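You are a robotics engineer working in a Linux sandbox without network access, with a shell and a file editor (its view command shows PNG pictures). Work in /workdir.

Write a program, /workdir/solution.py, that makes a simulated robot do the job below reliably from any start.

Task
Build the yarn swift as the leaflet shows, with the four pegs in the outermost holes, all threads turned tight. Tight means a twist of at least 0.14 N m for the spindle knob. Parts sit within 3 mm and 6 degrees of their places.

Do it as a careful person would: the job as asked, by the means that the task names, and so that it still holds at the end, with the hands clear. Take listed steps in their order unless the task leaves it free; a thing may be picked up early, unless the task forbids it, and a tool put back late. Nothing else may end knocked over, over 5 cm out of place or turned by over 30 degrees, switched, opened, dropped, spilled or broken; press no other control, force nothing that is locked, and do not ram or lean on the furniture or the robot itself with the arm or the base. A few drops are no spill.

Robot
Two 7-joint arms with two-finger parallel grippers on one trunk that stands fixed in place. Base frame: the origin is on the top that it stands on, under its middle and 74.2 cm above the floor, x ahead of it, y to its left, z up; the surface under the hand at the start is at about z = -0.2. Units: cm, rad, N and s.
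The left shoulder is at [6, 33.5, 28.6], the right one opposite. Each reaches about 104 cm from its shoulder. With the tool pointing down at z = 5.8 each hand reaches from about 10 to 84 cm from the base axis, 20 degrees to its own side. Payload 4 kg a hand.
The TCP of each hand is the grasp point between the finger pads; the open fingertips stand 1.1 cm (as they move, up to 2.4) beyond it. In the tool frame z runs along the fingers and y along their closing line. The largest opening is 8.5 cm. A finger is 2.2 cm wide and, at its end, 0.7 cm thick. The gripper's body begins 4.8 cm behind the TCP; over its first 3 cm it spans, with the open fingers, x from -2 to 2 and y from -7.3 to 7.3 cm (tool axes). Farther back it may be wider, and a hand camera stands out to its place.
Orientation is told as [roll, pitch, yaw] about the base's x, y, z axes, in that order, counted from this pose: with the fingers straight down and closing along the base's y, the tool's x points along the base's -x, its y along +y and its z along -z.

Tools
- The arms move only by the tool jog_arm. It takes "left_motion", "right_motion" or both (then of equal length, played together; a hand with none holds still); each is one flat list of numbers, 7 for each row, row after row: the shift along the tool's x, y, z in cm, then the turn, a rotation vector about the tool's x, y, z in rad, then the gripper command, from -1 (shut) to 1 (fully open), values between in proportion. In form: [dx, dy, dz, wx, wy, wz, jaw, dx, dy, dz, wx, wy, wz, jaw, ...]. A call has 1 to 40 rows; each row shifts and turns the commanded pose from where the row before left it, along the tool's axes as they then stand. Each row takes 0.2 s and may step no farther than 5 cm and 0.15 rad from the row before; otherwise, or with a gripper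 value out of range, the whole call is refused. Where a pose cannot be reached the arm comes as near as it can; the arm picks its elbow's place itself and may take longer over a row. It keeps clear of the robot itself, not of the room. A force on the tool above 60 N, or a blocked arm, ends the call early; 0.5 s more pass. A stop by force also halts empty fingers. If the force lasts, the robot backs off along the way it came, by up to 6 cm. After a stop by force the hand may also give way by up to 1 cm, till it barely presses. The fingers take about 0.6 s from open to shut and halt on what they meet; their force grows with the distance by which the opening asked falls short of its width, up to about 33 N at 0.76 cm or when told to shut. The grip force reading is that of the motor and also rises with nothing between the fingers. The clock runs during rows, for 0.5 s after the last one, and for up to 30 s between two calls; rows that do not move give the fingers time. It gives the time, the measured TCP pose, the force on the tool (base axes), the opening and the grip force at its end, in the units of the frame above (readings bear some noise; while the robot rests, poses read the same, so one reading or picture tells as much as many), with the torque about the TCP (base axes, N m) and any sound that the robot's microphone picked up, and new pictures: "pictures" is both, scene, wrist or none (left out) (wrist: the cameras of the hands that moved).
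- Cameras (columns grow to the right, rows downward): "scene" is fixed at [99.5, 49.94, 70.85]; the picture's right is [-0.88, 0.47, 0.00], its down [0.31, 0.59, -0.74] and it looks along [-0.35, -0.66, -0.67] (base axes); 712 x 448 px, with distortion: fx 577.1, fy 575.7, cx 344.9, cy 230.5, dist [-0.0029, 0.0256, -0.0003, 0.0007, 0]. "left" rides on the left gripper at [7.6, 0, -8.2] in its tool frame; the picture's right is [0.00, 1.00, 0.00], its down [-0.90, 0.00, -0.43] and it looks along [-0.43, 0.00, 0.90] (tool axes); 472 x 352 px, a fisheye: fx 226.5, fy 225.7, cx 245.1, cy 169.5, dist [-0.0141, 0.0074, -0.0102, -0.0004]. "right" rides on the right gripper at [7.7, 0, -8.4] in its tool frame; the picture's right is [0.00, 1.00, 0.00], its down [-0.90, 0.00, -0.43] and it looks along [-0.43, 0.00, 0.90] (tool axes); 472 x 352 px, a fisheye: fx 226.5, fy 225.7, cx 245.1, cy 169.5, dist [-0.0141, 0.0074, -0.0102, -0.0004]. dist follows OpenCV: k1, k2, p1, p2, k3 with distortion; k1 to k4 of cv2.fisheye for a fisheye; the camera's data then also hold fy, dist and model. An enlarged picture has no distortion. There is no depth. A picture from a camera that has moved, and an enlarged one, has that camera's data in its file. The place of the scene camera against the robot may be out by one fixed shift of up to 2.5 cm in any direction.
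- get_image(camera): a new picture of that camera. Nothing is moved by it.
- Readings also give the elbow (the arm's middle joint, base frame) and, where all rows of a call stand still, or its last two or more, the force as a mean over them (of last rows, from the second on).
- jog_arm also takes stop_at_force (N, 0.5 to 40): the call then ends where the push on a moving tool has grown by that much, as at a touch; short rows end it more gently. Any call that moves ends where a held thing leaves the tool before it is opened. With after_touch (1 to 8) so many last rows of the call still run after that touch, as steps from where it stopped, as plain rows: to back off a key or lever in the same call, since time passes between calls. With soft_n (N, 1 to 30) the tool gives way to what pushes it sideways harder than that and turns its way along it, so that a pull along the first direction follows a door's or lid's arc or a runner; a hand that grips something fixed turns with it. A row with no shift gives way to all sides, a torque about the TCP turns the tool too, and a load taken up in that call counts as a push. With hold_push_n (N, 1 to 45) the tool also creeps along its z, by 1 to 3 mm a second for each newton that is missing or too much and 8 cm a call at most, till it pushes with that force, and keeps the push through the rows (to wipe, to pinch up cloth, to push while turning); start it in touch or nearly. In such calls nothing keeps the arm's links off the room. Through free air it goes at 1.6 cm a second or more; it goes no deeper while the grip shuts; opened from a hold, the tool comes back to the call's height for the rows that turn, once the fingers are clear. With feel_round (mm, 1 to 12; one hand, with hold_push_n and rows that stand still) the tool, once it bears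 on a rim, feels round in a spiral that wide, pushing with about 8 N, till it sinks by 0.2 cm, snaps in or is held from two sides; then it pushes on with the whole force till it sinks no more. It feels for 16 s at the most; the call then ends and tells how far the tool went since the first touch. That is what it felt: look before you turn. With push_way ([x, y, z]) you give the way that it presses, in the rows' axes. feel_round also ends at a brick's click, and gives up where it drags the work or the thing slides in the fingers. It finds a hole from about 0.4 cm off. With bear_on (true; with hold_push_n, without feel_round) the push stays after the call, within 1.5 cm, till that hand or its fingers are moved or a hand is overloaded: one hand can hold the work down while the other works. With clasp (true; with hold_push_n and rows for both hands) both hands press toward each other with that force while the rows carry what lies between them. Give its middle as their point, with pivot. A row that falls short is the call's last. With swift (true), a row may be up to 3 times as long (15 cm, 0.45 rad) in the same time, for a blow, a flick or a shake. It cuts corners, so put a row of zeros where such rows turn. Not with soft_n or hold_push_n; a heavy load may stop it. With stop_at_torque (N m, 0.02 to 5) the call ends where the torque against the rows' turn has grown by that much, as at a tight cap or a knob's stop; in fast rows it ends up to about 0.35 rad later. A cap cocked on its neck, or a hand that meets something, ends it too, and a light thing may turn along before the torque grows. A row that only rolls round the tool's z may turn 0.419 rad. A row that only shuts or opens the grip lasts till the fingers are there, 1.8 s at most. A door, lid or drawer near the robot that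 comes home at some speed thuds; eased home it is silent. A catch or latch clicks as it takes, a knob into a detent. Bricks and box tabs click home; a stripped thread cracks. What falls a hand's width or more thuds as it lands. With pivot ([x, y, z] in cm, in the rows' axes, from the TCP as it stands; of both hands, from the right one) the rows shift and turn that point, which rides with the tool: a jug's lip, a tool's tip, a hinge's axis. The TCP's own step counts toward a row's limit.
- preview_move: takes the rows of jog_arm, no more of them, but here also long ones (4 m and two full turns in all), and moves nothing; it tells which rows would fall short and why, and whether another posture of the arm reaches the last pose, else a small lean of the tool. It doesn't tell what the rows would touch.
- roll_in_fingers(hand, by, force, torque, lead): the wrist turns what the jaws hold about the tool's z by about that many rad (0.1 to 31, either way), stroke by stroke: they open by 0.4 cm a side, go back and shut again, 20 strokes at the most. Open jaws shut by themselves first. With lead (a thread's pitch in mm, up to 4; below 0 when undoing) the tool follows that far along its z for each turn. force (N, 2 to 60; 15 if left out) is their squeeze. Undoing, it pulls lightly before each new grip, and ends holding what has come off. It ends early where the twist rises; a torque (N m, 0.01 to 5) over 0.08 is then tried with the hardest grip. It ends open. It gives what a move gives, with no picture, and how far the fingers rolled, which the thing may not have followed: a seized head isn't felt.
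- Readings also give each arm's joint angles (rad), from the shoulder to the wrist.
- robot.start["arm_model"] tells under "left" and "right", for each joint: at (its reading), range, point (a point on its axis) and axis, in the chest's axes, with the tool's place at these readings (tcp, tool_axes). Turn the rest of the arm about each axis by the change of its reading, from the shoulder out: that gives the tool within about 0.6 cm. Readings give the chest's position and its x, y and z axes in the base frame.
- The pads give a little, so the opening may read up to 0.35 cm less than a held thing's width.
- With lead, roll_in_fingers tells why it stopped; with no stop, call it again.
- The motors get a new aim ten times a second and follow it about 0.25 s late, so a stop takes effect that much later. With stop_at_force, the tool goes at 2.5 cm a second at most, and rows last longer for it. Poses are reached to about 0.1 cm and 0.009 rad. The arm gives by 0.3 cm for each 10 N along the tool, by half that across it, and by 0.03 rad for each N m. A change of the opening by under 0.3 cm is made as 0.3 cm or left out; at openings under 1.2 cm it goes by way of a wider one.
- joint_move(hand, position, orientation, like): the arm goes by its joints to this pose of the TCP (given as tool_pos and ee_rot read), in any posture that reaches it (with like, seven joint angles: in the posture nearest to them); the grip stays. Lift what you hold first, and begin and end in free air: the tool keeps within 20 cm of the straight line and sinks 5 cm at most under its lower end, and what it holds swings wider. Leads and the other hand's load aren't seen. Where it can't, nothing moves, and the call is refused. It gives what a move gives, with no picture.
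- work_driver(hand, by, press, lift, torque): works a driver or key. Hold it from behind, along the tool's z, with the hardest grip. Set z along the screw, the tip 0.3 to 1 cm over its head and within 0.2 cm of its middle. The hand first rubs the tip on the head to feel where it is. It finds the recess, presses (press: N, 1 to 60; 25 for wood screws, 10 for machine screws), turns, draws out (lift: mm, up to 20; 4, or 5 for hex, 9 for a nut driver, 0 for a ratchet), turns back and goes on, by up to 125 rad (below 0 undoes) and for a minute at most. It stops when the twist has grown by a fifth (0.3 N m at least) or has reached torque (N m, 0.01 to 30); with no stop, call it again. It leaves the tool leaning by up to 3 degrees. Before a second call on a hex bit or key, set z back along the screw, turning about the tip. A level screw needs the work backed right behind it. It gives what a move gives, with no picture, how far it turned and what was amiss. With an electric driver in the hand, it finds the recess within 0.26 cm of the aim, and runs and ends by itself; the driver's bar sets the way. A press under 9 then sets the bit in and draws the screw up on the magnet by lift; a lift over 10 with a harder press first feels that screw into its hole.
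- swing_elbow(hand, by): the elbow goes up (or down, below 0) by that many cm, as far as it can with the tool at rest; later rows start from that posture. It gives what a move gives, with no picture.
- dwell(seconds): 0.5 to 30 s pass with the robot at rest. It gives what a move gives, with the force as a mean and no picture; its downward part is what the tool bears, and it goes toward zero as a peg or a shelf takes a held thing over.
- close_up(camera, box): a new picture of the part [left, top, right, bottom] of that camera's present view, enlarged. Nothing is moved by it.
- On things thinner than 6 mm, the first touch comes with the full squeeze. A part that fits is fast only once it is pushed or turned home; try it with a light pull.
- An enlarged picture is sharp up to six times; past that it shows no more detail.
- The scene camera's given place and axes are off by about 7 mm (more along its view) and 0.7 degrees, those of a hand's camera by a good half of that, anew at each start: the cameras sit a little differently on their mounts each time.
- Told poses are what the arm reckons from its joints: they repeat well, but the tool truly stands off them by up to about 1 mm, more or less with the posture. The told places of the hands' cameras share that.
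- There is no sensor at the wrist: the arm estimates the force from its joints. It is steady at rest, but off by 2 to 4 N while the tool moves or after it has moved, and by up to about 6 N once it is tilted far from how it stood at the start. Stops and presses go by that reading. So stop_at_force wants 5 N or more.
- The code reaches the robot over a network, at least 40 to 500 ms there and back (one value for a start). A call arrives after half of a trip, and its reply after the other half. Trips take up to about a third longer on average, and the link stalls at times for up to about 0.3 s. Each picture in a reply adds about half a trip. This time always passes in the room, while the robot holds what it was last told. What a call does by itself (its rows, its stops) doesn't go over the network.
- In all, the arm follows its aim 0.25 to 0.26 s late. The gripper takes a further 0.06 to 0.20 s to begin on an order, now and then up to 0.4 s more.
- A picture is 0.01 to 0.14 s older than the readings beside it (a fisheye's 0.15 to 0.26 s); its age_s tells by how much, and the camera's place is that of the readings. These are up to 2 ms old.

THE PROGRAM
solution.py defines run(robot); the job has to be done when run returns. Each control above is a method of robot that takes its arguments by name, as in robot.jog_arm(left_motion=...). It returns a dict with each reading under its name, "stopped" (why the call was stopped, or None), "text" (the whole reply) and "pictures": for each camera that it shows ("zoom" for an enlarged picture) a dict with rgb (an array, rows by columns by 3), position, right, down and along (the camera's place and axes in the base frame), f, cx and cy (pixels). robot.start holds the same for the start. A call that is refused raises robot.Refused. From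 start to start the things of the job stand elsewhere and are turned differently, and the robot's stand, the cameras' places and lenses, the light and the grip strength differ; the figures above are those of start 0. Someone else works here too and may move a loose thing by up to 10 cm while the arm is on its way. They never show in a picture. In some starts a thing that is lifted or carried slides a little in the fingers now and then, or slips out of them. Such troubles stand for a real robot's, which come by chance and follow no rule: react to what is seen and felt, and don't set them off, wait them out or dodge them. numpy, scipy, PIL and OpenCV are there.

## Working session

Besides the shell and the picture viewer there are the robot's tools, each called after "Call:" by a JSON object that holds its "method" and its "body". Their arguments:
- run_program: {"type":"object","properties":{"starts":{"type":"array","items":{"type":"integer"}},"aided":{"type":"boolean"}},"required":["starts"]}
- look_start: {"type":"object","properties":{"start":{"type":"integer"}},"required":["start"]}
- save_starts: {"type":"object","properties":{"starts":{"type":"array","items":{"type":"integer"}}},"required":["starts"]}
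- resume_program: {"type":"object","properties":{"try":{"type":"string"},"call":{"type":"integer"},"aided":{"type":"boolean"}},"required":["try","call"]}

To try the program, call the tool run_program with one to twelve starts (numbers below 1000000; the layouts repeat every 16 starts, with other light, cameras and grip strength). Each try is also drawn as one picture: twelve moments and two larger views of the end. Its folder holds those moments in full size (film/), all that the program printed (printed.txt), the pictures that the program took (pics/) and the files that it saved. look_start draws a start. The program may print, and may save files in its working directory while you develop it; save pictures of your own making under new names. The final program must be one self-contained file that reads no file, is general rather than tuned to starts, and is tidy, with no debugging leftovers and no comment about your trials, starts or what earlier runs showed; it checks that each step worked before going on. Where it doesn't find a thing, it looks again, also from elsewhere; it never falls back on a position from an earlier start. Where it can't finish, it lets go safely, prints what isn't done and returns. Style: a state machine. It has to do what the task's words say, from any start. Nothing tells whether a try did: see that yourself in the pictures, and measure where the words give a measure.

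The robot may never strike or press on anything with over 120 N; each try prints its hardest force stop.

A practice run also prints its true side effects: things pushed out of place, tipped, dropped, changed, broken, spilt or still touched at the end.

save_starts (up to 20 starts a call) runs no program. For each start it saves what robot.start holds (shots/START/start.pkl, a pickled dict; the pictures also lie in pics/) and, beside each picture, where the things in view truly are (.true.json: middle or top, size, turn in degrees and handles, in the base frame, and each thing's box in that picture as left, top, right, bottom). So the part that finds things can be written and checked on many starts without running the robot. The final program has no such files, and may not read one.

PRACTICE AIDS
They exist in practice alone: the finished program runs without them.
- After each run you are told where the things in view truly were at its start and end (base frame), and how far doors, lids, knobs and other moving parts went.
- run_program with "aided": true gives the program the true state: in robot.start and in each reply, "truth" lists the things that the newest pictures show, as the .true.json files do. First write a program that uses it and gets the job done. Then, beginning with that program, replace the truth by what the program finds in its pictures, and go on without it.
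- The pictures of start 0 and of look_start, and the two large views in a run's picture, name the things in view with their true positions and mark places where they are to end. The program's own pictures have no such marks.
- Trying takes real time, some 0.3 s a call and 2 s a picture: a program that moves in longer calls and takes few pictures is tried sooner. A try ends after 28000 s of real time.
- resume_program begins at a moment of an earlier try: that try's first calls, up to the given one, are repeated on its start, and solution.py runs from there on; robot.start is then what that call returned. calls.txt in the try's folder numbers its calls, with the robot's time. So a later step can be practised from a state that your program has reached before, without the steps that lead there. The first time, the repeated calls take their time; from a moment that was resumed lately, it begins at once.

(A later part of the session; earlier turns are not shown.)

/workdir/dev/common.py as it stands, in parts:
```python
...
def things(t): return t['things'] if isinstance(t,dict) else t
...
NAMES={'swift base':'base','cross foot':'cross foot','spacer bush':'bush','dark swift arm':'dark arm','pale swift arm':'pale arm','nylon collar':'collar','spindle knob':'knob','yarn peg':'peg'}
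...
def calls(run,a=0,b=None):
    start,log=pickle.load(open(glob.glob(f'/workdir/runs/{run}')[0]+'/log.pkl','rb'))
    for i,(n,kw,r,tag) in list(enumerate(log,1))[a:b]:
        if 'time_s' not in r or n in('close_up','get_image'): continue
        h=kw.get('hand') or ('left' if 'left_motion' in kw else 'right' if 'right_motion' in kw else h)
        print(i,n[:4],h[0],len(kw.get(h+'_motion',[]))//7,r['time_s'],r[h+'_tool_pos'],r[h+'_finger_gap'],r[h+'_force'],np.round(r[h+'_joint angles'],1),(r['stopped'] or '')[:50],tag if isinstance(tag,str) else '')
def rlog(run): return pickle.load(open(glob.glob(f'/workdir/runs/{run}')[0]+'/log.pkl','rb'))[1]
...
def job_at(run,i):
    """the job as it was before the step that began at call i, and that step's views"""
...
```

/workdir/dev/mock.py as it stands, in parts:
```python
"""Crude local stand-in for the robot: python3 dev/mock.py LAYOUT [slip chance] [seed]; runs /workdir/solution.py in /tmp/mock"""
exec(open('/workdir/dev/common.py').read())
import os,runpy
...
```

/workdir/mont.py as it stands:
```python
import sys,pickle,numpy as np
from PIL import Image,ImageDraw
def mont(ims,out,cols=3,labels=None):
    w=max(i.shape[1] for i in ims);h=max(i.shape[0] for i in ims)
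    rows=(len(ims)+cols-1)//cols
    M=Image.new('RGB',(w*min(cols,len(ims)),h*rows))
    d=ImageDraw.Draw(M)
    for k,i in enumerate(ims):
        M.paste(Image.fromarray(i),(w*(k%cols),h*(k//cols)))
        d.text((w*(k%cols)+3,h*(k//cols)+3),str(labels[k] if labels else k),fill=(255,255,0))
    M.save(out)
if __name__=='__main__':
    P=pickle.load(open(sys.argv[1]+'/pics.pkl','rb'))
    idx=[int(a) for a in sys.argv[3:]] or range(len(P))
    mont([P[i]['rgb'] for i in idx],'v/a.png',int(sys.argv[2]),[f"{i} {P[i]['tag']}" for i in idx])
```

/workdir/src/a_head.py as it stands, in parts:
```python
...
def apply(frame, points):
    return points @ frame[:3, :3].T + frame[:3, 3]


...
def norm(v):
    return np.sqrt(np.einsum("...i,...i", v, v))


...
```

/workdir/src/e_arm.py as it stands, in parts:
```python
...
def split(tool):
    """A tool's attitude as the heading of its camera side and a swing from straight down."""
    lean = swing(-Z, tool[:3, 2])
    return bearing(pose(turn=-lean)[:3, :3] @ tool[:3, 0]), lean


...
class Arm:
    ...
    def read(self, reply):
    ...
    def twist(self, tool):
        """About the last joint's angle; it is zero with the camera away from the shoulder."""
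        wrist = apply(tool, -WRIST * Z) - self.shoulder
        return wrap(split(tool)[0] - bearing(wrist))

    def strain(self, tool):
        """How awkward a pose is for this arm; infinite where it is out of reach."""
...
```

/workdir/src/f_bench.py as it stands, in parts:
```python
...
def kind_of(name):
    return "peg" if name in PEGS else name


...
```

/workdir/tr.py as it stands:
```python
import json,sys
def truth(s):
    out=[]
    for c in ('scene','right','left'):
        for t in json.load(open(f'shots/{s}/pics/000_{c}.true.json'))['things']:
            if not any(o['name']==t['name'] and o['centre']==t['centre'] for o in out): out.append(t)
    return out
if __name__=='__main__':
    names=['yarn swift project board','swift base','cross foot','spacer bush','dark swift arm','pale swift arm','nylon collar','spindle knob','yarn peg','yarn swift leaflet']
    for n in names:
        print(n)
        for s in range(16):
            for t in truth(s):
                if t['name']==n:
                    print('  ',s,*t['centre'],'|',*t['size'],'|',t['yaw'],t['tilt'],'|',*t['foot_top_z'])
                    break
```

Call:
{"method": "run_program", "body": {"starts": [0,1,2,3,6,7,8,9,10,11,12,13], "aided": true}}

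```text
start 0: the program ran to its end; ended at 1016 s after 507 calls; force stops 0; side effects: none; picture: runs/023_start0/film.png
truly, at the start (base frame, cm): cross foot middle [76.2, -40.5, 1.6], turned 97.0 degrees; spacer bush middle [70.6, -10.2, 2.1], turned -25.0 degrees; dark swift arm middle [51.5, -20.7, 1.7], turned 90.0 degrees; pale swift arm middle [44.9, -25.6, 1.7], turned 94.0 degrees; nylon collar middle [68.0, -24.9, 1.2], turned -100.0 degrees; yarn peg middle [65.9, 24.7, 6.6], turned 93.0 degrees; yarn peg middle [59.1, 24.3, 6.6], turned 93.0 degrees; yarn peg middle [52.2, 23.9, 6.6], turned 93.0 degrees; yarn peg middle [45.4, 23.5, 6.6], turned 93.0 degrees; spindle knob middle [60.9, -38.3, 1.8], turned -6.0 degrees; yarn swift project board middle [57.8, -12.2, 1.2], turned 93.0 degrees; yarn swift leaflet middle [24.7, -30.4, 12.9], turned 85.0 degrees; swift base middle [56.9, 2.5, 5.2], turned 93.0 degrees; duster middle [36.9, 42.6, 1.3], its own corners [[42.8, 40.9, 1.0], [41.7, 49.1, -0.2], [29.2, 35.6, -0.2], [34.9, 28.7, 0.0]], 32% lying open
truly, at the end (base frame, cm): cross foot middle [57.0, 2.5, 1.7], turned -179.0 degrees; spacer bush middle [57.0, 2.5, 4.1], turned -4.0 degrees; dark swift arm middle [57.1, 2.5, 6.4], turned -45.0 degrees; pale swift arm middle [57.0, 2.5, 6.4], turned 45.0 degrees; nylon collar middle [57.0, 2.5, 7.9], turned -83.0 degrees; yarn peg middle [44.5, 14.9, 11.3], turned 75.0 degrees; yarn peg middle [69.4, 15.0, 11.3], turned 90.0 degrees; yarn peg middle [44.7, -9.9, 11.3], turned 60.0 degrees; yarn peg middle [69.5, -9.9, 11.3], turned 60.0 degrees; spindle knob middle [57.0, 2.5, 9.6], turned -26.0 degrees; duster middle [36.9, 42.6, 1.3], its own corners [[42.8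, 40.9, 1.0], [41.7, 49.1, -0.2], [29.2, 35.6, -0.2], [34.9, 28.7, 0.0]], 32% lying open; purple band t-shirt middle [42.9, -72.7, 4.1], its own corners (two of the hem, then the upper outer ends) [[55.9, -71.9, 0.2], [42.2, -75.2, -0.1], [52.4, -59.8, -0.1], [51.1, -78.6, -0.1]], the middle of its top edge [29.9, -70.6, 0.3], 13% lying open; yarn swift leaflet middle [24.7, -30.4, 12.9], turned 85.0 degrees
knob: the knob is nowhere in sight
knob: the knob is nowhere in sight
The swift is built.
real 1645 cpu 193 calls 507 from 9202

start 1: the program ran to its end; ended at 969 s after 431 calls; force stops 0; side effects: none; picture: runs/023_start1/film.png
truly, at the start (base frame, cm): cross foot middle [69.9, -28.3, 1.2], turned 78.0 degrees; spacer bush middle [56.2, -13.5, 1.5], turned -63.0 degrees; dark swift arm middle [50.8, -20.2, 1.2], turned 86.0 degrees; pale swift arm middle [43.7, -19.7, 1.2], turned 86.0 degrees; nylon collar middle [56.9, -6.3, 0.7], turned -49.0 degrees; yarn peg middle [68.7, 32.6, 5.9], turned 86.0 degrees; yarn peg middle [62.1, 33.0, 5.9], turned 86.0 degrees; yarn peg middle [55.5, 33.5, 5.9], turned 86.0 degrees; yarn peg middle [49.0, 34.0, 5.9], turned 86.0 degrees; spindle knob middle [72.1, -11.0, 1.0], turned 67.0 degrees; yarn swift leaflet middle [23.3, -4.4, 12.8], turned 90.0 degrees; swift base middle [57.4, 12.4, 4.5], turned 86.0 degrees; yarn swift project board middle [56.4, -1.7, 0.7], turned 86.0 degrees
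truly, at the end (base frame, cm): cross foot middle [57.6, 12.3, 1.2], turned -13.0 degrees; spacer bush middle [57.6, 12.3, 3.4], turned 21.0 degrees; dark swift arm middle [57.6, 12.2, 5.7], turned 121.0 degrees; pale swift arm middle [57.6, 12.3, 5.7], turned 31.0 degrees; nylon collar middle [57.6, 12.3, 7.1], turned -42.0 degrees; yarn peg middle [48.8, 26.8, 10.4], turned 76.0 degrees; yarn peg middle [72.1, 21.1, 10.4], turned 76.0 degrees; yarn peg middle [43.1, 3.6, 10.4], turned 46.0 degrees; yarn peg middle [66.4, -2.2, 10.4], turned 62.0 degrees; spindle knob middle [57.6, 12.3, 8.8], turned 113.0 degrees; duster middle [42.7, 55.3, 0.8], its own corners [[48.3, 52.9, 0.5], [48.3, 61.1, -0.7], [34.2, 49.4, -0.7], [38.9, 41.8, -0.5]], 32% lying open; purple band t-shirt middle [33.7, -59.8, 3.6], its own corners (two of the hem, then the upper outer ends) [[46.7, -60.7, -0.3], [32.7, -62.2, -0.6], [44.8, -48.3, -0.6], [41.1, -66.7, -0.6]], the middle of its top edge [21.1, -56.0, -0.2], 13% lying open
The swift is built.
real 1454 cpu 112 calls 431 from 9237

start 2: the program ran to its end; ended at 945 s after 465 calls; force stops 0; side effects: none; picture: runs/023_start2/film.png
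truly, at the start (base frame, cm): cross foot middle [67.6, -18.8, 1.1], turned 92.0 degrees; spacer bush middle [53.0, -23.0, 1.4], turned 92.0 degrees; dark swift arm middle [53.4, 5.9, 1.1], turned 85.0 degrees; pale swift arm middle [46.0, -12.6, 1.1], turned 85.0 degrees; nylon collar middle [64.6, 7.2, 0.6], turned 50.0 degrees; yarn peg middle [71.4, 39.5, 5.8], turned 85.0 degrees; yarn peg middle [64.8, 40.0, 5.8], turned 85.0 degrees; yarn peg middle [58.3, 40.5, 5.8], turned 85.0 degrees; yarn peg middle [51.7, 41.1, 5.8], turned 85.0 degrees; spindle knob middle [59.2, -13.2, 1.2], turned -66.0 degrees; yarn swift leaflet middle [22.7, -3.9, 12.0], turned 77.0 degrees; yarn swift project board middle [58.8, 5.3, 0.6], turned 85.0 degrees; swift base middle [59.9, 19.4, 4.4], turned 85.0 degrees; duster middle [45.6, 62.4, 0.7], its own corners [[51.2, 59.9, 0.4], [51.3, 68.1, -0.8], [37.1, 56.5, -0.8], [41.7, 48.9, -0.6]], 32% lying open
truly, at the end (base frame, cm): cross foot middle [60.0, 19.4, 1.1], turned -6.0 degrees; spacer bush middle [60.0, 19.4, 3.3], turned -166.0 degrees; dark swift arm middle [60.0, 19.4, 5.6], turned 129.0 degrees; pale swift arm middle [60.0, 19.4, 5.6], turned -141.0 degrees; nylon collar middle [60.0, 19.4, 7.0], turned 40.0 degrees; yarn peg middle [49.3, 32.5, 10.3], turned 69.0 degrees; yarn peg middle [73.2, 30.1, 10.3], turned 69.0 degrees; yarn peg middle [46.8, 8.6, 10.3], turned 40.0 degrees; yarn peg middle [70.7, 6.2, 10.3], turned 55.0 degrees; spindle knob middle [60.0, 19.4, 8.7], turned 161.0 degrees; purple band t-shirt middle [35.5, -52.6, 3.5], its own corners (two of the hem, then the upper outer ends) [[48.6, -53.7, -0.4], [34.6, -55.0, -0.7], [46.8, -41.2, -0.7], [42.9, -59.6, -0.7]], the middle of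 its top edge [23.0, -48.7, -0.3], 13% lying open; duster middle [45.6, 62.4, 0.7], its own corners [[51.2, 59.9, 0.4], [51.3, 68.1, -0.8], [37.1, 56.5, -0.8], [41.7, 48.9, -0.6]], 32% lying open
The swift is built.
real 1535 cpu 112 calls 465 from 9217

start 3: the program ran to its end; ended at 1048 s after 445 calls; force stops 0; side effects: none; picture: runs/023_start3/film.png
truly, at the start (base frame, cm): cross foot middle [68.8, -16.7, 0.9], turned 87.0 degrees; spacer bush middle [60.3, -7.8, 1.3], turned 76.0 degrees; dark swift arm middle [54.5, -10.9, 0.9], turned 87.0 degrees; pale swift arm middle [47.5, -10.6, 0.9], turned 87.0 degrees; nylon collar middle [60.2, -1.5, 0.5], turned 123.0 degrees; yarn peg middle [71.2, 42.1, 5.6], turned 87.0 degrees; yarn peg middle [64.6, 42.4, 5.6], turned 87.0 degrees; yarn peg middle [58.0, 42.7, 5.6], turned 87.0 degrees; yarn peg middle [51.5, 43.1, 5.6], turned 87.0 degrees; spindle knob middle [61.1, -23.2, 1.0], turned -4.0 degrees; yarn swift leaflet middle [25.7, -4.8, 13.1], turned 80.0 degrees; swift base middle [60.3, 21.8, 4.3], turned 87.0 degrees; yarn swift project board middle [59.7, 7.7, 0.5], turned 87.0 degrees
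truly, at the end (base frame, cm): cross foot middle [60.3, 21.7, 0.9], turned -3.0 degrees; dark swift arm middle [60.3, 21.7, 5.4], turned 132.0 degrees; pale swift arm middle [60.3, 21.7, 5.4], turned -137.0 degrees; nylon collar middle [60.3, 21.7, 6.8], turned 137.0 degrees; yarn peg middle [72.7, 33.2, 10.1], turned 73.0 degrees; yarn peg middle [48.9, 34.1, 10.1], turned 72.0 degrees; yarn peg middle [71.7, 9.3, 10.1], turned 58.0 degrees; yarn peg middle [47.9, 10.2, 10.1], turned 43.0 degrees; spindle knob middle [60.3, 21.7, 8.5], turned 78.0 degrees; purple band t-shirt middle [38.3, -50.9, 3.4], its own corners (two of the hem, then the upper outer ends) [[51.4, -51.6, -0.5], [37.4, -53.3, -0.8], [49.2, -39.1, -0.8], [45.9, -57.7, -0.8]], the middle of its top edge [25.7, -47.4, -0.4], 13% lying open; duster middle [44.7, 64.4, 0.6], its own corners [[50.4, 62.1, 0.3], [50.2, 70.3, -0.9], [36.3, 58.2, -0.9], [41.3, 50.8, -0.7]], 32% lying open
The swift is built.
real 1627 cpu 111 calls 445 from 9257

start 6: the program ran to its end; ended at 741 s after 320 calls; force stops 0; side effects: none; picture: runs/023_start6/film.png
truly, at the start (base frame, cm): cross foot middle [68.2, -25.3, 1.1], turned 88.0 degrees; spacer bush middle [64.0, -6.0, 1.5], turned -136.0 degrees; dark swift arm middle [53.4, -19.5, 1.1], turned 88.0 degrees; pale swift arm middle [45.0, -23.5, 1.1], turned -92.0 degrees; nylon collar middle [59.3, -22.8, 0.6], turned 177.0 degrees; yarn peg middle [69.7, 35.1, 6.0], turned 88.0 degrees; yarn peg middle [63.0, 35.3, 6.0], turned 88.0 degrees; yarn peg middle [56.2, 35.5, 6.0], turned 88.0 degrees; yarn peg middle [49.5, 35.8, 6.0], turned 88.0 degrees; spindle knob middle [73.4, -19.0, 1.2], turned 123.0 degrees;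 swift base middle [58.9, 14.0, 4.6], turned 88.0 degrees; yarn swift leaflet middle [24.3, -4.3, 11.5], turned 94.0 degrees; yarn swift project board middle [58.4, -0.4, 0.6], turned 88.0 degrees; duster middle [42.7, 56.1, 0.7], its own corners [[48.4, 53.8, 0.4], [48.0, 62.0, -0.7], [34.4, 49.8, -0.7], [39.4, 42.4, -0.6]], 32% lying open
truly, at the end (base frame, cm): cross foot middle [58.9, 14.0, 1.1], turned -2.0 degrees; dark swift arm middle [58.9, 14.1, 5.8], turned 133.0 degrees; pale swift arm middle [59.0, 14.0, 5.7], turned -137.0 degrees; nylon collar middle [58.9, 14.1, 7.2], turned -153.0 degrees; yarn peg middle [69.7, 35.1, 6.0], turned 88.0 degrees; yarn peg middle [63.0, 35.3, 6.0], turned 88.0 degrees; yarn peg middle [56.2, 35.5, 6.0], turned 88.0 degrees; yarn peg middle [49.5, 35.8, 6.0], turned 88.0 degrees; spindle knob middle [73.2, -19.1, 1.2], turned 122.0 degrees; yarn swift project board middle [58.4, -0.4, 0.6], turned 88.0 degrees; duster middle [42.7, 56.1, 0.7], its own corners [[48.4, 53.8, 0.4], [48.0, 62.0, -0.7], [34.4, 49.8, -0.7], [39.4, 42.4, -0.6]], 32% lying open; swift base middle [58.9, 14.1, 4.6], turned 88.0 degrees
knob: it has slid too far in the fingers
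knob: it has slid too far in the fingers
knob: it has slid too far in the fingers
knob: it has slid too far in the fingers
knob: it has slid too far in the fingers
Not done: knob, peg 1, peg 2, peg 3, peg 4
real 941 cpu 87 calls 320 from 9168

start 7: the program ran to its end; ended at 1085 s after 477 calls; force stops 0; side effects: none; picture: runs/023_start7/film.png
truly, at the start (base frame, cm): cross foot middle [75.1, -31.2, 1.4], turned -94.0 degrees; spacer bush middle [63.3, -13.3, 2.0], turned 15.0 degrees; dark swift arm middle [54.2, -26.5, 1.6], turned 95.0 degrees; pale swift arm middle [48.4, -32.0, 1.6], turned 91.0 degrees; nylon collar middle [65.9, -29.4, 1.1], turned 144.0 degrees; yarn peg middle [63.7, 27.9, 6.2], turned 95.0 degrees; yarn peg middle [57.2, 27.3, 6.2], turned 95.0 degrees; yarn peg middle [50.7, 26.8, 6.2], turned 95.0 degrees; yarn peg middle [44.2, 26.2, 6.2], turned 95.0 degrees; spindle knob middle [62.3, -8.2, 1.7], turned 2.0 degrees; yarn swift leaflet middle [26.5, -22.2, 13.4], turned 93.0 degrees; swift base middle [55.7, 6.4, 4.9], turned 95.0 degrees; yarn swift project board middle [56.8, -7.5, 1.1], turned 95.0 degrees; duster middle [34.6, 46.7, 1.2], its own corners [[40.5, 45.2, 0.9], [39.2, 53.2, -0.2], [27.1, 39.5, -0.2], [32.9, 32.8, 0.0]], 32% lying open
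truly, at the end (base frame, cm): cross foot middle [55.7, 6.1, 1.6], turned -178.0 degrees; spacer bush middle [55.7, 6.1, 3.8], turned 69.0 degrees; dark swift arm middle [55.7, 6.1, 6.1], turned -44.0 degrees; pale swift arm middle [55.7, 6.1, 6.0], turned 46.0 degrees; nylon collar middle [55.7, 6.2, 7.4], turned 166.0 degrees; yarn peg middle [43.7, 17.8, 10.7], turned 76.0 degrees; yarn peg middle [67.4, 18.1, 10.7], turned 91.0 degrees; yarn peg middle [44.0, -5.9, 10.7], turned 60.0 degrees; yarn peg middle [67.7, -5.6, 10.7], turned 106.0 degrees; spindle knob middle [55.7, 6.1, 9.1], turned -67.0 degrees; purple band t-shirt middle [43.4, -68.4, 4.1], its own corners (two of the hem, then the upper outer ends) [[56.4, -67.4, 0.2], [42.8, -70.9, -0.1], [52.6, -55.3, -0.2], [51.8, -74.1, -0.2]], the middle of its top edge [30.4, -66.6, 0.2], 13% lying open; duster middle [34.6, 46.7, 1.2], its own corners [[40.5, 45.2, 0.9], [39.2, 53.2, -0.2], [27.1, 39.5, -0.2], [32.9, 32.8, 0.0]], 32% lying open; yarn swift leaflet middle [26.5, -22.2, 13.4], turned 93.0 degrees
knob: it doesn't go on in this grip
The swift is built.
real 1768 cpu 117 calls 477 from 9218

start 8: the program ran to its end; ended at 971 s after 475 calls; force stops 0; side effects: none; picture: runs/023_start8/film.png
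truly, at the start (base frame, cm): cross foot middle [76.6, -3.9, 0.6], turned -89.0 degrees; spacer bush middle [64.7, -0.4, 1.4], turned -126.0 degrees; dark swift arm middle [54.3, -22.2, 1.0], turned 91.0 degrees; pale swift arm middle [47.0, -10.8, 1.0], turned -94.0 degrees; nylon collar middle [62.7, -31.5, 0.5], turned 172.0 degrees; yarn peg middle [69.9, 36.3, 5.7], turned 90.0 degrees; yarn peg middle [63.3, 36.3, 5.7], turned 90.0 degrees; yarn peg middle [56.8, 36.3, 5.7], turned 90.0 degrees; yarn peg middle [50.3, 36.4, 5.7], turned 90.0 degrees; spindle knob middle [68.1, -11.0, 1.1], turned 73.0 degrees; yarn swift leaflet middle [27.4, -16.8, 12.7], turned 99.0 degrees; swift base middle [60.1, 15.7, 4.4], turned 90.0 degrees; yarn swift project board middle [60.1, 1.7, 0.5], turned 90.0 degrees
truly, at the end (base frame, cm): cross foot middle [60.3, 15.6, 1.0], turned 161.0 degrees; spacer bush middle [60.3, 15.6, 3.2], turned -69.0 degrees; dark swift arm middle [60.3, 15.6, 5.5], turned 118.0 degrees; pale swift arm middle [60.3, 15.6, 5.5], turned 29.0 degrees; nylon collar middle [60.3, 15.6, 6.9], turned -162.0 degrees; yarn peg middle [52.4, 30.3, 10.1], turned 89.0 degrees; yarn peg middle [75.0, 23.6, 10.1], turned 88.0 degrees; yarn peg middle [45.6, 7.6, 10.1], turned 58.0 degrees; yarn peg middle [68.2, 0.8, 10.1], turned 58.0 degrees; spindle knob middle [60.3, 15.6, 8.5], turned 99.0 degrees; purple band t-shirt middle [41.5, -57.8, 3.5], its own corners (two of the hem, then the upper outer ends) [[54.6, -57.9, -0.4], [40.7, -60.3, -0.7], [51.8, -45.6, -0.8], [49.4, -64.2, -0.8]], the middle of its top edge [28.7, -54.9, -0.4], 13% lying open; duster middle [42.5, 57.6, 0.6], its own corners [[48.2, 55.6, 0.4], [47.6, 63.8, -0.8],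 [34.4, 51.1, -0.8], [39.6, 43.9, -0.6]], 32% lying open
cross foot: the fingers met something on their way
The swift is built.
real 1553 cpu 131 calls 475 from 9238

start 9: the program ran to its end; ended at 949 s after 436 calls; force stops 0; side effects: none; picture: runs/023_start9/film.png
truly, at the start (base frame, cm): cross foot middle [80.2, -20.7, 1.8], turned -56.0 degrees; spacer bush middle [65.9, -17.2, 2.2], turned 13.0 degrees; dark swift arm middle [60.0, -23.3, 1.8], turned 135.0 degrees; pale swift arm middle [54.9, -28.5, 1.8], turned 135.0 degrees; nylon collar middle [55.9, 1.1, 1.3], turned -45.0 degrees; yarn peg middle [30.7, 26.6, 6.7], turned 135.0 degrees; yarn peg middle [25.9, 21.7, 6.7], turned 135.0 degrees; yarn peg middle [21.1, 16.8, 6.7], turned 135.0 degrees; yarn peg middle [16.2, 12.0, 6.7], turned 135.0 degrees; spindle knob middle [52.0, -7.6, 1.9], turned 18.0 degrees; yarn swift leaflet middle [36.3, -39.8, 12.5], turned 130.0 degrees; yarn swift project board middle [49.3, -6.4, 1.3], turned 135.0 degrees; swift base middle [38.9, 4.0, 5.3], turned 135.0 degrees
truly, at the end (base frame, cm): cross foot middle [39.1, 3.9, 1.8], turned 36.0 degrees; spacer bush middle [39.1, 4.0, 4.1], turned -33.0 degrees; dark swift arm middle [39.1, 3.9, 6.5], turned 171.0 degrees; pale swift arm middle [39.1, 4.0, 6.5], turned -99.0 degrees; nylon collar middle [39.1, 4.0, 7.9], turned -38.0 degrees; yarn peg middle [21.7, 6.6, 11.4], turned -144.0 degrees; yarn peg middle [41.8, 21.3, 11.4], turned 111.0 degrees; yarn peg middle [36.4, -13.5, 11.3], turned 96.0 degrees; yarn peg middle [56.4, 1.3, 11.4], turned 96.0 degrees; spindle knob middle [39.1, 3.9, 9.7], turned -123.0 degrees; yarn swift leaflet middle [36.3, -39.8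, 12.5], turned 130.0 degrees
The swift is built.
real 1602 cpu 108 calls 436 from 9180

start 10: the program ran to its end; ended at 420 s after 238 calls; force stops 0; side effects: none; picture: runs/023_start10/film.png
truly, at the start (base frame, cm): cross foot middle [67.4, -26.7, 1.2], turned 87.0 degrees; spacer bush middle [70.0, -3.7, 1.6], turned -48.0 degrees; dark swift arm middle [51.7, -17.7, 1.2], turned 89.0 degrees; pale swift arm middle [46.2, -20.3, 1.2], turned 87.0 degrees; nylon collar middle [61.5, -21.0, 0.7], turned -95.0 degrees; yarn peg middle [70.1, 32.0, 5.9], turned 87.0 degrees; yarn peg middle [63.6, 32.3, 5.9], turned 87.0 degrees; yarn peg middle [57.1, 32.7, 5.9], turned 87.0 degrees; yarn peg middle [50.5, 33.0, 5.9], turned 87.0 degrees; spindle knob middle [61.1, -30.0, 1.3], turned -79.0 degrees; yarn swift leaflet middle [27.9, -21.3, 11.6], turned 92.0 degrees; swift base middle [59.2, 11.8, 4.5], turned 87.0 degrees; yarn swift project board middle [58.4, -2.3, 0.7], turned 87.0 degrees; duster middle [43.9, 54.6, 0.8], its own corners [[49.5, 52.2, 0.5], [49.4, 60.4, -0.6], [35.5, 48.4, -0.6], [40.3, 41.0, -0.5]], 32% lying open
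truly, at the end (base frame, cm): cross foot middle [59.2, 11.8, 1.2], turned 177.0 degrees; spacer bush middle [59.2, 11.7, 3.4], turned 27.0 degrees; dark swift arm middle [62.2, 14.3, 3.8], turned -44.0 degrees; pale swift arm middle [46.1, -20.3, 1.2], turned 87.0 degrees; nylon collar middle [61.5, -21.0, 0.7], turned -95.0 degrees; yarn peg middle [70.2, 32.0, 5.9], turned 87.0 degrees; yarn peg middle [63.6, 32.3, 5.9], turned 87.0 degrees; yarn peg middle [57.1, 32.7, 5.9], turned 87.0 degrees; yarn peg middle [50.5, 33.0, 5.9], turned 87.0 degrees; spindle knob middle [61.1, -30.0, 1.3], turned -79.0 degrees; swift base middle [59.2, 11.7, 4.5], turned 87.0 degrees; yarn swift project board middle [58.4, -2.3, 0.7], turned 87.0 degrees; duster middle [43.9, 54.6, 0.8], its own corners [[49.5, 52.2, 0.5], [49.4, 60.4, -0.6], [35.5, 48.4, -0.6], [40.3, 41.0, -0.5]], 32% lying open
dark arm: the arm fell short
dark arm: the arm fell short
dark arm: the arm fell short
dark arm: the arm fell short
Not done: dark arm, pale arm, collar, knob, peg 1, peg 2, peg 3, peg 4
real 600 cpu 61 calls 238 from 9257

start 11: the program ran to its end; ended at 1046 s after 436 calls; force stops 0; side effects: wj amp knob tipped; wj amp knob on the floor; picture: runs/023_start11/film.png
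truly, at the start (base frame, cm): cross foot middle [69.0, -27.5, 1.1], turned 95.0 degrees; spacer bush middle [63.3, -25.4, 1.5], turned 112.0 degrees; dark swift arm middle [50.7, -5.9, 1.1], turned -84.0 degrees; pale swift arm middle [46.4, -24.3, 1.1], turned 95.0 degrees; nylon collar middle [72.8, -15.0, 0.7], turned 158.0 degrees; yarn peg middle [62.8, 32.7, 6.0], turned 95.0 degrees; yarn peg middle [56.1, 32.1, 6.0], turned 95.0 degrees; yarn peg middle [49.4, 31.4, 6.0], turned 95.0 degrees; yarn peg middle [42.7, 30.8, 6.0], turned 95.0 degrees; spindle knob middle [61.3, -15.5, 1.2], turned 126.0 degrees; yarn swift leaflet middle [25.9, -23.8, 12.3], turned 103.0 degrees; yarn swift project board middle [56.1, -4.0, 0.7], turned 95.0 degrees; swift base middle [54.8, 10.4, 4.6], turned 95.0 degrees; duster middle [33.3, 50.0, 0.7], its own corners [[39.3, 48.5, 0.4], [37.9, 56.6, -0.7], [25.9, 42.7, -0.7], [31.8, 36.1, -0.5]], 32% lying open
truly, at the end (base frame, cm): cross foot middle [55.0, 10.5, 1.1], turned 5.0 degrees; spacer bush middle [55.1, 10.5, 3.5], turned 144.0 degrees; dark swift arm middle [55.1, 10.5, 5.8], turned -38.0 degrees; pale swift arm middle [55.0, 10.5, 5.8], turned 51.0 degrees; nylon collar middle [55.0, 10.5, 7.2], turned 173.0 degrees; yarn peg middle [66.0, 23.9, 10.6], turned 81.0 degrees; yarn peg middle [41.4, 21.3, 10.6], turned 66.0 degrees; yarn peg middle [68.7, -0.3, 10.6], turned 82.0 degrees; yarn peg middle [44.1, -3.0, 10.6], turned 96.0 degrees; spindle knob middle [55.0, 10.5, 8.9], turned 107.0 degrees; purple band t-shirt middle [43.3, -65.0, 3.6], its own corners (two of the hem, then the upper outer ends) [[56.3, -63.8, -0.3], [42.8, -67.5, -0.6], [52.4, -51.8, -0.7], [51.8, -70.6, -0.7]], the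 middle of its top edge [30.3, -63.3, -0.3], 13% lying open; duster middle [33.3, 50.0, 0.7], its own corners [[39.3, 48.5, 0.4], [37.9, 56.6, -0.7], [25.9, 42.7, -0.7], [31.8, 36.1, -0.5]], 32% lying open; yarn swift leaflet middle [25.9, -23.8, 12.3], turned 103.0 degrees
The swift is built.
real 1615 cpu 110 calls 436 from 9182

start 12: the program ran to its end; ended at 1233 s after 666 calls; force stops 0; side effects: none; picture: runs/023_start12/film.png
truly, at the start (base frame, cm): cross foot middle [72.8, -4.4, 1.0], turned 91.0 degrees; spacer bush middle [70.8, 11.7, 1.8], turned 38.0 degrees; dark swift arm middle [65.3, 2.8, 1.4], turned 93.0 degrees; pale swift arm middle [45.0, -1.9, 1.4], turned 85.0 degrees; nylon collar middle [59.9, -8.4, 0.9], turned 32.0 degrees; yarn peg middle [65.4, 45.3, 6.1], turned 91.0 degrees; yarn peg middle [58.8, 45.2, 6.1], turned 91.0 degrees; yarn peg middle [52.2, 45.1, 6.1], turned 91.0 degrees; yarn peg middle [45.7, 45.0, 6.1], turned 91.0 degrees; spindle knob middle [53.0, -18.4, 1.5], turned -148.0 degrees; yarn swift leaflet middle [22.1, 0.6, 12.3], turned 73.0 degrees; swift base middle [55.8, 24.3, 4.8], turned 91.0 degrees; yarn swift project board middle [56.0, 10.2, 0.9], turned 91.0 degrees; duster middle [37.6, 66.0, 1.0], its own corners [[43.4, 64.0, 0.8], [42.8, 72.1, -0.4], [29.7, 59.3, -0.4], [35.0, 52.2, -0.2]], 32% lying open
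truly, at the end (base frame, cm): cross foot middle [63.9, 33.7, 1.4], turned -3.0 degrees; dark swift arm middle [63.9, 33.8, 5.9], turned -87.0 degrees; pale swift arm middle [63.9, 33.8, 5.9], turned -179.0 degrees; nylon collar middle [63.9, 33.7, 7.3], turned 63.0 degrees; yarn peg middle [66.2, 49.2, 6.1], turned 68.0 degrees; yarn peg middle [54.1, 46.4, 2.5], turned 150.0 degrees; yarn peg middle [53.0, 48.9, 6.1], turned 91.0 degrees; yarn peg middle [46.4, 48.8, 6.1], turned 91.0 degrees; spindle knob middle [63.9, 33.7, 9.0], turned 172.0 degrees; swift base middle [63.9, 33.7, 4.8], turned 87.0 degrees; yarn swift project board middle [56.7, 14.1, 0.9], turned 91.0 degrees; purple band t-shirt middle [38.2, -49.5, 3.9], its own corners (two of the hem, then the upper outer ends) [[51.2, -49.4, 0.0], [37.4, -52.0, -0.3], [48.3, -37.1, -0.4], [46.2, -55.8, -0.4]], the middle of its top edge [25.3, -46.8, 0.0], 13% lying open
pale arm: it doesn't go on in this grip
pale arm: it doesn't go on in this grip
knob: the knob can't be gripped where it is
knob: the base is nowhere in sight
knob: the base is nowhere in sight
knob: the base is nowhere in sight
knob: its seat isn't where it was
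knob: the base is nowhere in sight
knob: the base is nowhere in sight
knob: its seat isn't where it was
Not done: knob, peg 1, peg 2, peg 3, peg 4
real 1945 cpu 201 calls 666 from 9202

start 13: the program ran to its end; ended at 470 s after 272 calls; force stops 0; side effects: none; picture: runs/023_start13/film.png
truly, at the start (base frame, cm): cross foot middle [66.9, -27.3, 1.4], turned 81.0 degrees; spacer bush middle [75.4, -10.2, 1.0], turned -83.0 degrees; dark swift arm middle [52.6, -16.5, 1.4], turned 88.0 degrees; pale swift arm middle [45.6, -16.2, 1.4], turned 88.0 degrees; nylon collar middle [62.1, 0.4, 0.9], turned 119.0 degrees; yarn peg middle [68.5, 36.2, 6.1], turned 88.0 degrees; yarn peg middle [62.0, 36.4, 6.1], turned 88.0 degrees; yarn peg middle [55.5, 36.7, 6.1], turned 88.0 degrees; yarn peg middle [49.0, 36.9, 6.1], turned 88.0 degrees; spindle knob middle [59.9, -15.4, 1.5], turned -94.0 degrees; yarn swift leaflet middle [22.1, -4.1, 13.1], turned 101.0 degrees; swift base middle [58.0, 15.9, 4.7], turned 88.0 degrees; yarn swift project board middle [57.5, 2.0, 0.9], turned 88.0 degrees; duster middle [41.9, 58.5, 1.0], its own corners [[47.6, 56.3, 0.8], [47.3, 64.4, -0.4], [33.6, 52.3, -0.4], [38.6, 44.9, -0.2]], 32% lying open
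truly, at the end (base frame, cm): cross foot middle [57.4, 16.1, 1.4], turned -2.0 degrees; spacer bush middle [57.3, 16.1, 3.6], turned -110.0 degrees; dark swift arm middle [57.3, 16.1, 5.9], turned 133.0 degrees; pale swift arm middle [57.3, 16.1, 5.9], turned -137.0 degrees; nylon collar middle [57.3, 16.0, 7.2], turned 139.0 degrees; yarn peg middle [68.5, 36.2, 6.1], turned 88.0 degrees; yarn peg middle [62.0, 36.4, 6.1], turned 88.0 degrees; yarn peg middle [55.5, 36.7, 6.1], turned 88.0 degrees; yarn peg middle [49.0, 36.9, 6.1], turned 88.0 degrees; spindle knob middle [59.4, -14.0, 1.5], turned -92.0 degrees; yarn swift project board middle [57.5, 2.0, 0.9], turned 88.0 degrees; swift base middle [57.4, 16.1, 4.7], turned 88.0 degrees; purple band t-shirt middle [36.8, -56.8, 3.9], its own corners (two of the hem, then the upper outer ends) [[49.8, -57.4, 0.0], [35.9, -59.3, -0.3], [47.5, -45.0, -0.4], [44.5, -63.5, -0.4]], the middle of its top edge [24.1, -53.5, 0.0], 13% lying open; yarn swift leaflet middle [22.1, -4.1, 13.1], turned 101.0 degrees
knob: it doesn't go on in this grip
knob: the arm fell short
knob: the arm fell short
knob: the arm fell short
knob: the arm fell short
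knob: the arm fell short
knob: the arm fell short
Not done: knob, peg 1, peg 2, peg 3, peg 4
real 661 cpu 72 calls 272 from 9163
```

```bash
cd /workdir && cp -r src bak/src_023 && cat > dev/tl.py <<'EOF'
"""timeline with truth of the part in work: python3 dev/tl.py RUN FROM TO"""
exec(open('/workdir/dev/common.py').read())
import re
run=sys.argv[1]; a,b=int(sys.argv[2]),int(sys.argv[3]); log=rlog(run); on=False; out=''
def tru(i,name):
    for k in range(i,min(i+1,len(log))):
        return ' '.join(f"{t['centre']}y{t['yaw']:.0f}t{t['tilt']}" for t in things(log[k-1][2].get('truth') or []) if NAMES.get(t['name'])==kind_of(name))
for l in open(f'/workdir/runs/{run}/notes.txt'):
    l=re.sub(r'(\.\d\d)\d+',r'\1',re.sub(' +',' ',l.strip())).replace('[ ','[').replace(' ]',']')
    if l.startswith('=='):
        w=l.split(); i=int(w[1]); on=a<=i<=b
        if on: out+='\n'+l[3:]+' T'+str(tru(i,' '.join(w[3:]))).replace(', ',',')
    elif on and not l.startswith(tuple(sys.argv[4:]) or 'zz'): out+=' | '+l
print(out)
EOF
grep -n -B1 SETBACK runs/023_start{6,10,13}/notes.txt | head -0; for s in 6 10 13 12 0 7 8; do echo $s $(awk '/^==/{c=$2} /SETBACK/{printf "%s ",c}' runs/023_start$s/notes.txt); done; python3 dev/tl.py 023_start6 195 240 swift; python3 dev/tl.py 023_start10 120 175 swift
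```

```text
6 217 240 263 286 309
10 139 170 201 232
13 260 261 262 263 264 265 268
12 231 275 344 373 464 511 568 577 607 655
0 26 76
7 249
8 70

197 lower collar T[58.9,14.1,8.6]y-154t1 | lower [0.02 0.05 -0.06] [-0.3 -1.4 2.4]
199 check collar T[58.9,14.1,7.2]y-153t0 | host [0.02 0.01 -0.06] [-0. 0. -0.00] 0.54 | check [-0.00 0.07 0.03] 1.0 0.57
203 choose collar T[58.9,14.1,7.2]y-153t0 | inspect knob [73.43 -19.11 1.25] 0.0 -> [73.43 -19.12 1.22] 0.01 0.48 | plan knob right True 1.6 [73.43 -19.12 2.81] [59.03 14.01 10.52]
211 reach knob T[73.4,-19.0,1.2]y123t0 | reach [-0.00 0.01 0.] 0.57
213 grip knob T[73.4,-19.0,1.2]y123t0
217 align knob T[73.4,-19.1,1.8]y123t0 | load [0.13 0.04 -0.13] [0. 0.01 0.] 0.49 | host [-0.00 -0.04 -0.06] [-0. -0. 0.00] 0.45 | tip [-0.01 0.02 0.00] 0.4 | SETBACK it has slid too far in the fingers
221 recover knob T[56.2,17.0,11.2]y159t0
221 lay_down knob T[56.2,17.0,11.2]y159t0 | load [-0.08 -0.03 0.02] [0.00 0.00 0.] 0.51
226 choose knob T[73.4,-19.0,1.2]y123t0 | inspect knob [73.42 -19.10 1.25] 0.0 -> [73.44 -19.11 1.27] 0.01 0.48 | plan knob right True 1.6 [73.44 -19.11 2.81] [59.05 14.00 10.52]
234 reach knob T[73.4,-19.0,1.2]y123t0 | reach [-0.02 -0.00 0.] 0.55
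236 grip knob T[73.4,-19.0,1.2]y123t0
240 align knob T[73.3,-19.0,1.7]y123t0 | load [0.08 0.07 -0.02] [0.00 0.01 -0.] 0.51 | host [-0.01 -0.02 -0.00] [-0. -0. 0.00] 0.45 | tip [-0.01 0.03 -0.00] 0.41 | SETBACK it has slid too far in the fingers

124 reach dark arm T[51.7,-17.7,1.2]y89t0 | reach [0.14 0.01 0.] 0.67
126 grip dark arm T[51.7,-17.7,1.2]y89t0
130 align dark arm T[51.7,-17.7,1.7]y89t0 | load [-0.01 0.03 -0.01] [-0.00 -0.00 -0.00] 0.47 | host [-0.05 0.01 -0.03] [0. -0. -0.00] 0.48 | tip [-0.00 -0.00 -0.01] 0.43
134 enter dark arm T[61.3,13.5,10.9]y-48t0 | enter depth 0.01 [-0.37 -0.33] [-0.3 -1.2 -0.1] | load [0.02 0.00 -0.03] [0.00 -0.00 -0.00] 0.56 | net depth -0.03
138 lift_off dark arm T[58.9,11.4,9.8]y-48t0
139 align dark arm T[58.8,11.3,10.7]y-48t0 | SETBACK the arm fell short
142 recover dark arm T[61.2,13.3,10.9]y-48t0
142 lay_down dark arm T[61.2,13.3,10.9]y-48t0 | load [-0.03 0.02 -0.04] [-0.00 0.00 0.00] 0.7
147 choose dark arm T[51.7,-17.7,1.2]y89t0 | inspect dark arm [51.68 -17.73 1.18] 0.0 -> [51.62 -17.75 1.29] 0.04 0.52 | plan dark arm right True 3.4 [51.57 -21.65 2.93] [56.60 14.62 7.41]
155 reach dark arm T[51.7,-17.7,1.2]y89t0 | reach [0.03 0.02 0.] 0.73
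157 grip dark arm T[51.7,-17.7,1.2]y89t0
161 align dark arm T[51.7,-17.7,1.8]y89t0 | load [0.03 0.04 -0.1] [0.00 -0.00 -0.00] 0.5 | host [-0.02 -0.01 0.10] [0. -0. -0.00] 0.51 | tip [-0.00 -0.01 -0.01] 0.46
165 enter dark arm T[61.2,13.4,10.8]y-48t0 | enter depth -0.03 [-0.39 -0.36] [0.2 -0.4 -0.8] | load [-0.01 0.00 -0.01] [0. -0.00 -0.00] 0.59 | net depth -0.05
169 lift_off dark arm T[58.9,11.3,9.8]y-48t0
170 align dark arm T[58.9,11.3,10.7]y-48t0 | SETBACK the arm fell short
173 recover dark arm T[61.0,13.2,10.8]y-49t0
173 lay_down dark arm T[61.0,13.2,10.8]y-49t0 | load [0.06 0.02 -0.09] [-0.00 0.00 0.00] 0.7
```

```bash
cd /workdir && cat > /tmp/t.py <<'EOF'
exec(open('dev/common.py').read())
calls('023_start10',128,143)
print(rlog('023_start10')[141][2]['text'][:300])
j,V=job_at('023_start10',134); a=j.arm; print(a.shoulder,norm(apply(j.put,-31*Z)-a.shoulder),a.twist(j.put),a.strain(j.put),j.crew.arms[0].tool[:3,3])
print(); calls('023_start13',244,272)
print(rlog('023_start13')[259][2]['text'][-300:])
j,V=job_at('023_start6',217); a=j.arm; print(a.shoulder,norm(apply(j.put,-31*Z)-a.shoulder),a.twist(j.put),a.strain(j.put))
EOF
python3 /tmp/t.py | sed 's/  */ /g'; python3 dev/tl.py 023_start13 215 260 swift
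```

```text
129 jog_ r 1 239.5 [51.62, -22.09, 2.9] 3.36 [0.4, -0.5, -1.6] [-0.2 0.9 -0.6 1.8 0.7 0.8 0.7] grip dark arm
130 jog_ r 3 240.7 [51.62, -22.12, 3.49] 3.36 [0.6, 0.1, -5.5] [-0.2 0.8 -0.6 1.8 0.7 0.8 0.7] grip dark arm
131 jog_ r 21 245.8 [53.23, 12.35, 12.72] 3.36 [0.0, -2.0, -3.3] [ 0.7 1. -0.1 0.8 0.1 1.3 -1.6] align dark arm
133 jog_ r 8 248.3 [58.22, 16.78, 12.65] 3.36 [0.8, -1.8, -3.5] [ 0.8 1.3 -0. 0.1 0. 1.7 -1.6] align dark arm
135 jog_ r 3 250.5 [55.44, 14.46, 12.51] 3.36 [1.1, -0.2, -4.2] [ 0.8 1.1 -0. 0.6 0. 1.4 -1.6] enter dark arm
136 jog_ r 2 251.5 [55.76, 14.57, 11.97] 3.36 [0.5, -0.2, -3.9] [ 0.8 1.1 -0. 0.6 0. 1.4 -1.6] enter dark arm
137 jog_ r 10 253.4 [55.86, 14.7, 11.5] 3.36 [-0.3, -1.2, -0.1] [ 0.8 1.1 -0. 0.6 0. 1.4 -1.6] stopped in row 7 (right hand): the force on the to enter dark arm
139 jog_ r 3 254.9 [55.81, 14.63, 12.44] 3.36 [0.5, -2.4, -2.8] [ 0.8 1.1 -0. 0.6 0. 1.4 -1.6] lift_off dark arm
140 jog_ r 5 256.5 [53.25, 12.42, 12.59] 3.36 [2.6, 1.4, -2.5] [ 0.8 1. -0. 0.8 0. 1.3 -1.6] align dark arm
142 jog_ r 8 258.8 [58.16, 16.67, 12.58] 3.36 [0.7, -1.0, -4.3] [ 0.8 1.4 -0. 0. 0. 1.8 -1.6] align dark arm
143 jog_ r 24 264.4 [51.53, -22.12, 4.8] 3.36 [0.3, 0.4, -2.6] [-0.1 0.8 -0.6 1.7 0.6 0.8 0.8] lay_down dark arm
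time_s: 258.8
left_tool_pos: [45.82, 50.48, 35.6]
left_ee_rot: [-0.003, 0.0, 2.541]
left_force: [-0.2, 0.0, -0.6]
left_moment: [-0.16, -0.1, -0.14]
left_finger_gap: 8.52
left_grip_force: 0.0
left_joint angles: [-0.578, 0.304, -0.232, 1.347, 0.072, 1.496, 0.951]
left_elbow: [16.09, 40.2, 68.8]
right_
[ 5.98 -33.53 28.57] 70.49020825614198 -1.6192684390899525 0.9360141053432236 [45.82 50.5 35.65]

245 jog_ l 3 433.2 [57.99, 15.86, 12.52] 3.08 [-0.4, 0.2, -1.8] [ 0.5 0.8 0.3 1.4 -0.3 1.1 0.2] lift_off knob
246 jog_ l 5 434.8 [56.63, 12.17, 12.53] 3.08 [0.2, 0.8, -2.7] [ 0.6 0.8 0.3 1.3 -0.3 1.1 0.1] align knob
248 jog_ l 7 436.8 [58.97, 19.78, 12.56] 3.08 [0.0, 0.0, -0.4] [ 0.4 0.8 0.3 1.4 -0.2 1.1 0.2] align knob
250 jog_ l 4 438.7 [57.85, 15.94, 12.41] 3.08 [-0.1, 1.3, -1.6] [ 0.5 0.8 0.3 1.3 -0.2 1.1 0.2] enter knob
251 jog_ l 2 439.7 [57.86, 15.95, 12.03] 3.08 [0.2, 0.8, -0.4] [ 0.5 0.8 0.3 1.3 -0.2 1.1 0.2] enter knob
252 jog_ l 10 441.8 [57.89, 15.94, 11.4] 3.08 [-0.8, 1.2, 1.1] [ 0.5 0.8 0.3 1.3 -0.2 1.1 0.2] stopped in row 8 (left hand): the force on the too enter knob
253 jog_ l 3 443.0 [57.87, 15.94, 12.45] 3.08 [-0.8, 1.5, -1.1] [ 0.5 0.8 0.3 1.3 -0.2 1.1 0.2] lift_off knob
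254 jog_ l 5 444.6 [56.73, 12.14, 12.6] 3.08 [0.7, 1.1, -2.1] [ 0.5 0.8 0.3 1.3 -0.2 1.2 0.1] align knob
256 jog_ l 7 446.7 [59.04, 19.81, 12.57] 3.08 [0.0, -0.4, -0.2] [ 0.4 0.8 0.3 1.3 -0.2 1.2 0.2] align knob
258 jog_ l 4 448.6 [57.73, 16.0, 12.54] 3.08 [-0.1, 1.4, -2.8] [ 0.5 0.8 0.3 1.3 -0.2 1.2 0.1] enter knob
259 jog_ l 2 449.6 [57.69, 16.05, 11.97] 3.08 [-0.2, 0.7, -1.7] [ 0.5 0.8 0.3 1.3 -0.2 1.2 0.2] enter knob
260 jog_ l 10 451.7 [57.73, 16.01, 11.41] 3.08 [-0.6, 0.4, 1.2] [ 0.5 0.8 0.3 1.3 -0.2 1.1 0.2] stopped in row 8 (left hand): the force on the too enter knob
261 jog_ l 3 452.8 [57.66, 16.05, 12.56] 3.08 [-0.2, -0.1, -2.0] [ 0.5 0.8 0.3 1.3 -0.2 1.2 0.1] lift_off knob
262 jog_ l 20 457.6 [59.73, -13.41, 4.96] 3.08 [-0.2, 0.8, -1.2] [ 0.7 1.5 0.3 0. -0.3 1.7 0.1] lay_down knob
263 jog_ l 4 458.8 [59.65, -13.55, 5.0] 3.08 [0.8, 1.3, -1.4] [ 0.7 1.5 0.3 0. -0.3 1.7 0.1] lay_down knob
264 jog_ l 4 460.0 [59.59, -13.72, 4.93] 3.08 [1.3, 2.1, -0.8] [ 0.7 1.5 0.3 0. -0.3 1.7 0.1] lay_down knob
265 jog_ l 4 461.2 [59.52, -13.89, 4.94] 3.08 [1.6, 2.4, -2.1] [ 0.7 1.4 0.4 0. -0.4 1.7 0.1] lay_down knob
266 jog_ l 4 462.4 [59.55, -13.97, 4.97] 3.08 [0.6, 0.6, -0.4] [ 0.7 1.5 0.4 0. -0.4 1.7 0.1] lay_down knob
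268 jog_ l 2 463.4 [59.52, -13.95, 4.97] 3.08 [0.5, 0.0, -0.6] [ 0.7 1.5 0.4 0. -0.4 1.7 0.1] lay_down knob
269 jog_ l 4 464.5 [59.43, -14.01, 4.94] 3.08 [-0.4, 0.0, -2.3] [ 0.7 1.4 0.4 0.1 -0.4 1.7 0.1] lay_down knob
270 jog_ l 40 466.2 [59.45, -14.06, 3.18] 3.08 [-0.3, 2.8, 1.8] [ 0.7 1.4 0.4 0.1 -0.4 1.6 0.1] stopped in row 6 (left hand): the force on the too give_up knob
271 jog_ l 1 467.4 [59.46, -14.06, 3.18] 4.6 [0.1, 2.8, 2.0] [ 0.7 1.4 0.4 0.1 -0.4 1.6 0.1] give_up knob
272 jog_ l 6 470.4 [59.2, -13.87, 8.87] 4.6 [-0.6, 0.9, 0.0] [ 0.7 1.4 0.6 0. -0.6 1.8 0.1] give_up knob
n about the tool's z of: [3.665, -3.665]
chest position: [0.0, 0.01, 28.58]
chest axes: [[1.0, 0.0, 0.0], [0.0, 1.0, 0.0], [0.0, 0.0, 1.0]]
stopped in row 8 (left hand): the force on the tool changed by as much as was asked; the commanded pose now lies on the row's line, as far along as the tool got
[ 6.18 -33.53 28.58] 72.25990461701615 0.01392315424627144 1.306232912560419

217 lower collar T[58.0,15.9,8.5]y135t0 | lower [-0.00 -0.03 0.03] [1.1 3.1 4.]
219 check collar T[58.1,15.8,7.2]y135t0 | host [0.07 -0.03 0.13] [-0. -0. 0.00] 0.57 | check [-0.00 -0.05 0.02] 1.0 0.57
223 choose collar T[58.1,15.8,7.2]y135t0 | inspect knob [59.96 -15.45 1.49] 0.0 -> [59.94 -15.43 1.60] 0.01 0.51 | plan knob left True 1.3 [59.94 -15.43 3.16] [57.98 15.89 10.59]
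231 reach knob T[59.9,-15.4,1.5]y-94t0 | reach [-0.02 0.01 0.] 0.58
233 grip knob T[59.9,-15.4,1.5]y-94t0
237 align knob T[60.0,-15.4,2.1]y-94t0 | load [0.26 0.01 -0.26] [0.00 0.04 0.] 0.37 | host [0.10 -0.07 0.07] [0. 0. -0.00] 0.45 | tip [0.00 0.01 0.00] 0.3
241 enter knob T[59.1,19.7,11.3]y-65t0 | enter depth 0.06 [0.00 -0.00] [-1.2 1.6 0.1]
244 lift_off knob T[57.9,15.9,9.7]y-64t0
245 align knob T[57.9,15.9,10.8]y-64t0 | load [-0.00 0.01 0.02] [-0. 0.02 0.] 0.38 | host [-0.03 -0.07 0.14] [0. 0. 0.00] 0.45 | tip [-0.01 0.03 -0.01] 0.35
249 enter knob T[58.9,19.8,10.9]y-64t0 | enter depth 0.09 [0.02 0.02] [-0.8 1.2 1.1]
252 lift_off knob T[57.8,16.0,9.7]y-63t0
253 align knob T[57.8,15.9,10.8]y-63t0 | load [-0.02 0.00 0.01] [0.00 0.01 -0.] 0.49 | host [-0.25 0.05 0.12] [0. 0. 0.00] 0.5 | tip [-0. 0.01 0.00] 0.33
257 enter knob T[59.0,19.8,10.9]y-63t0 | enter depth 0.09 [0.02 -0.00] [-0.6 0.4 1.2]
260 lift_off knob T[57.6,16.0,9.7]y-63t0 | SETBACK it doesn't go on in this grip
```

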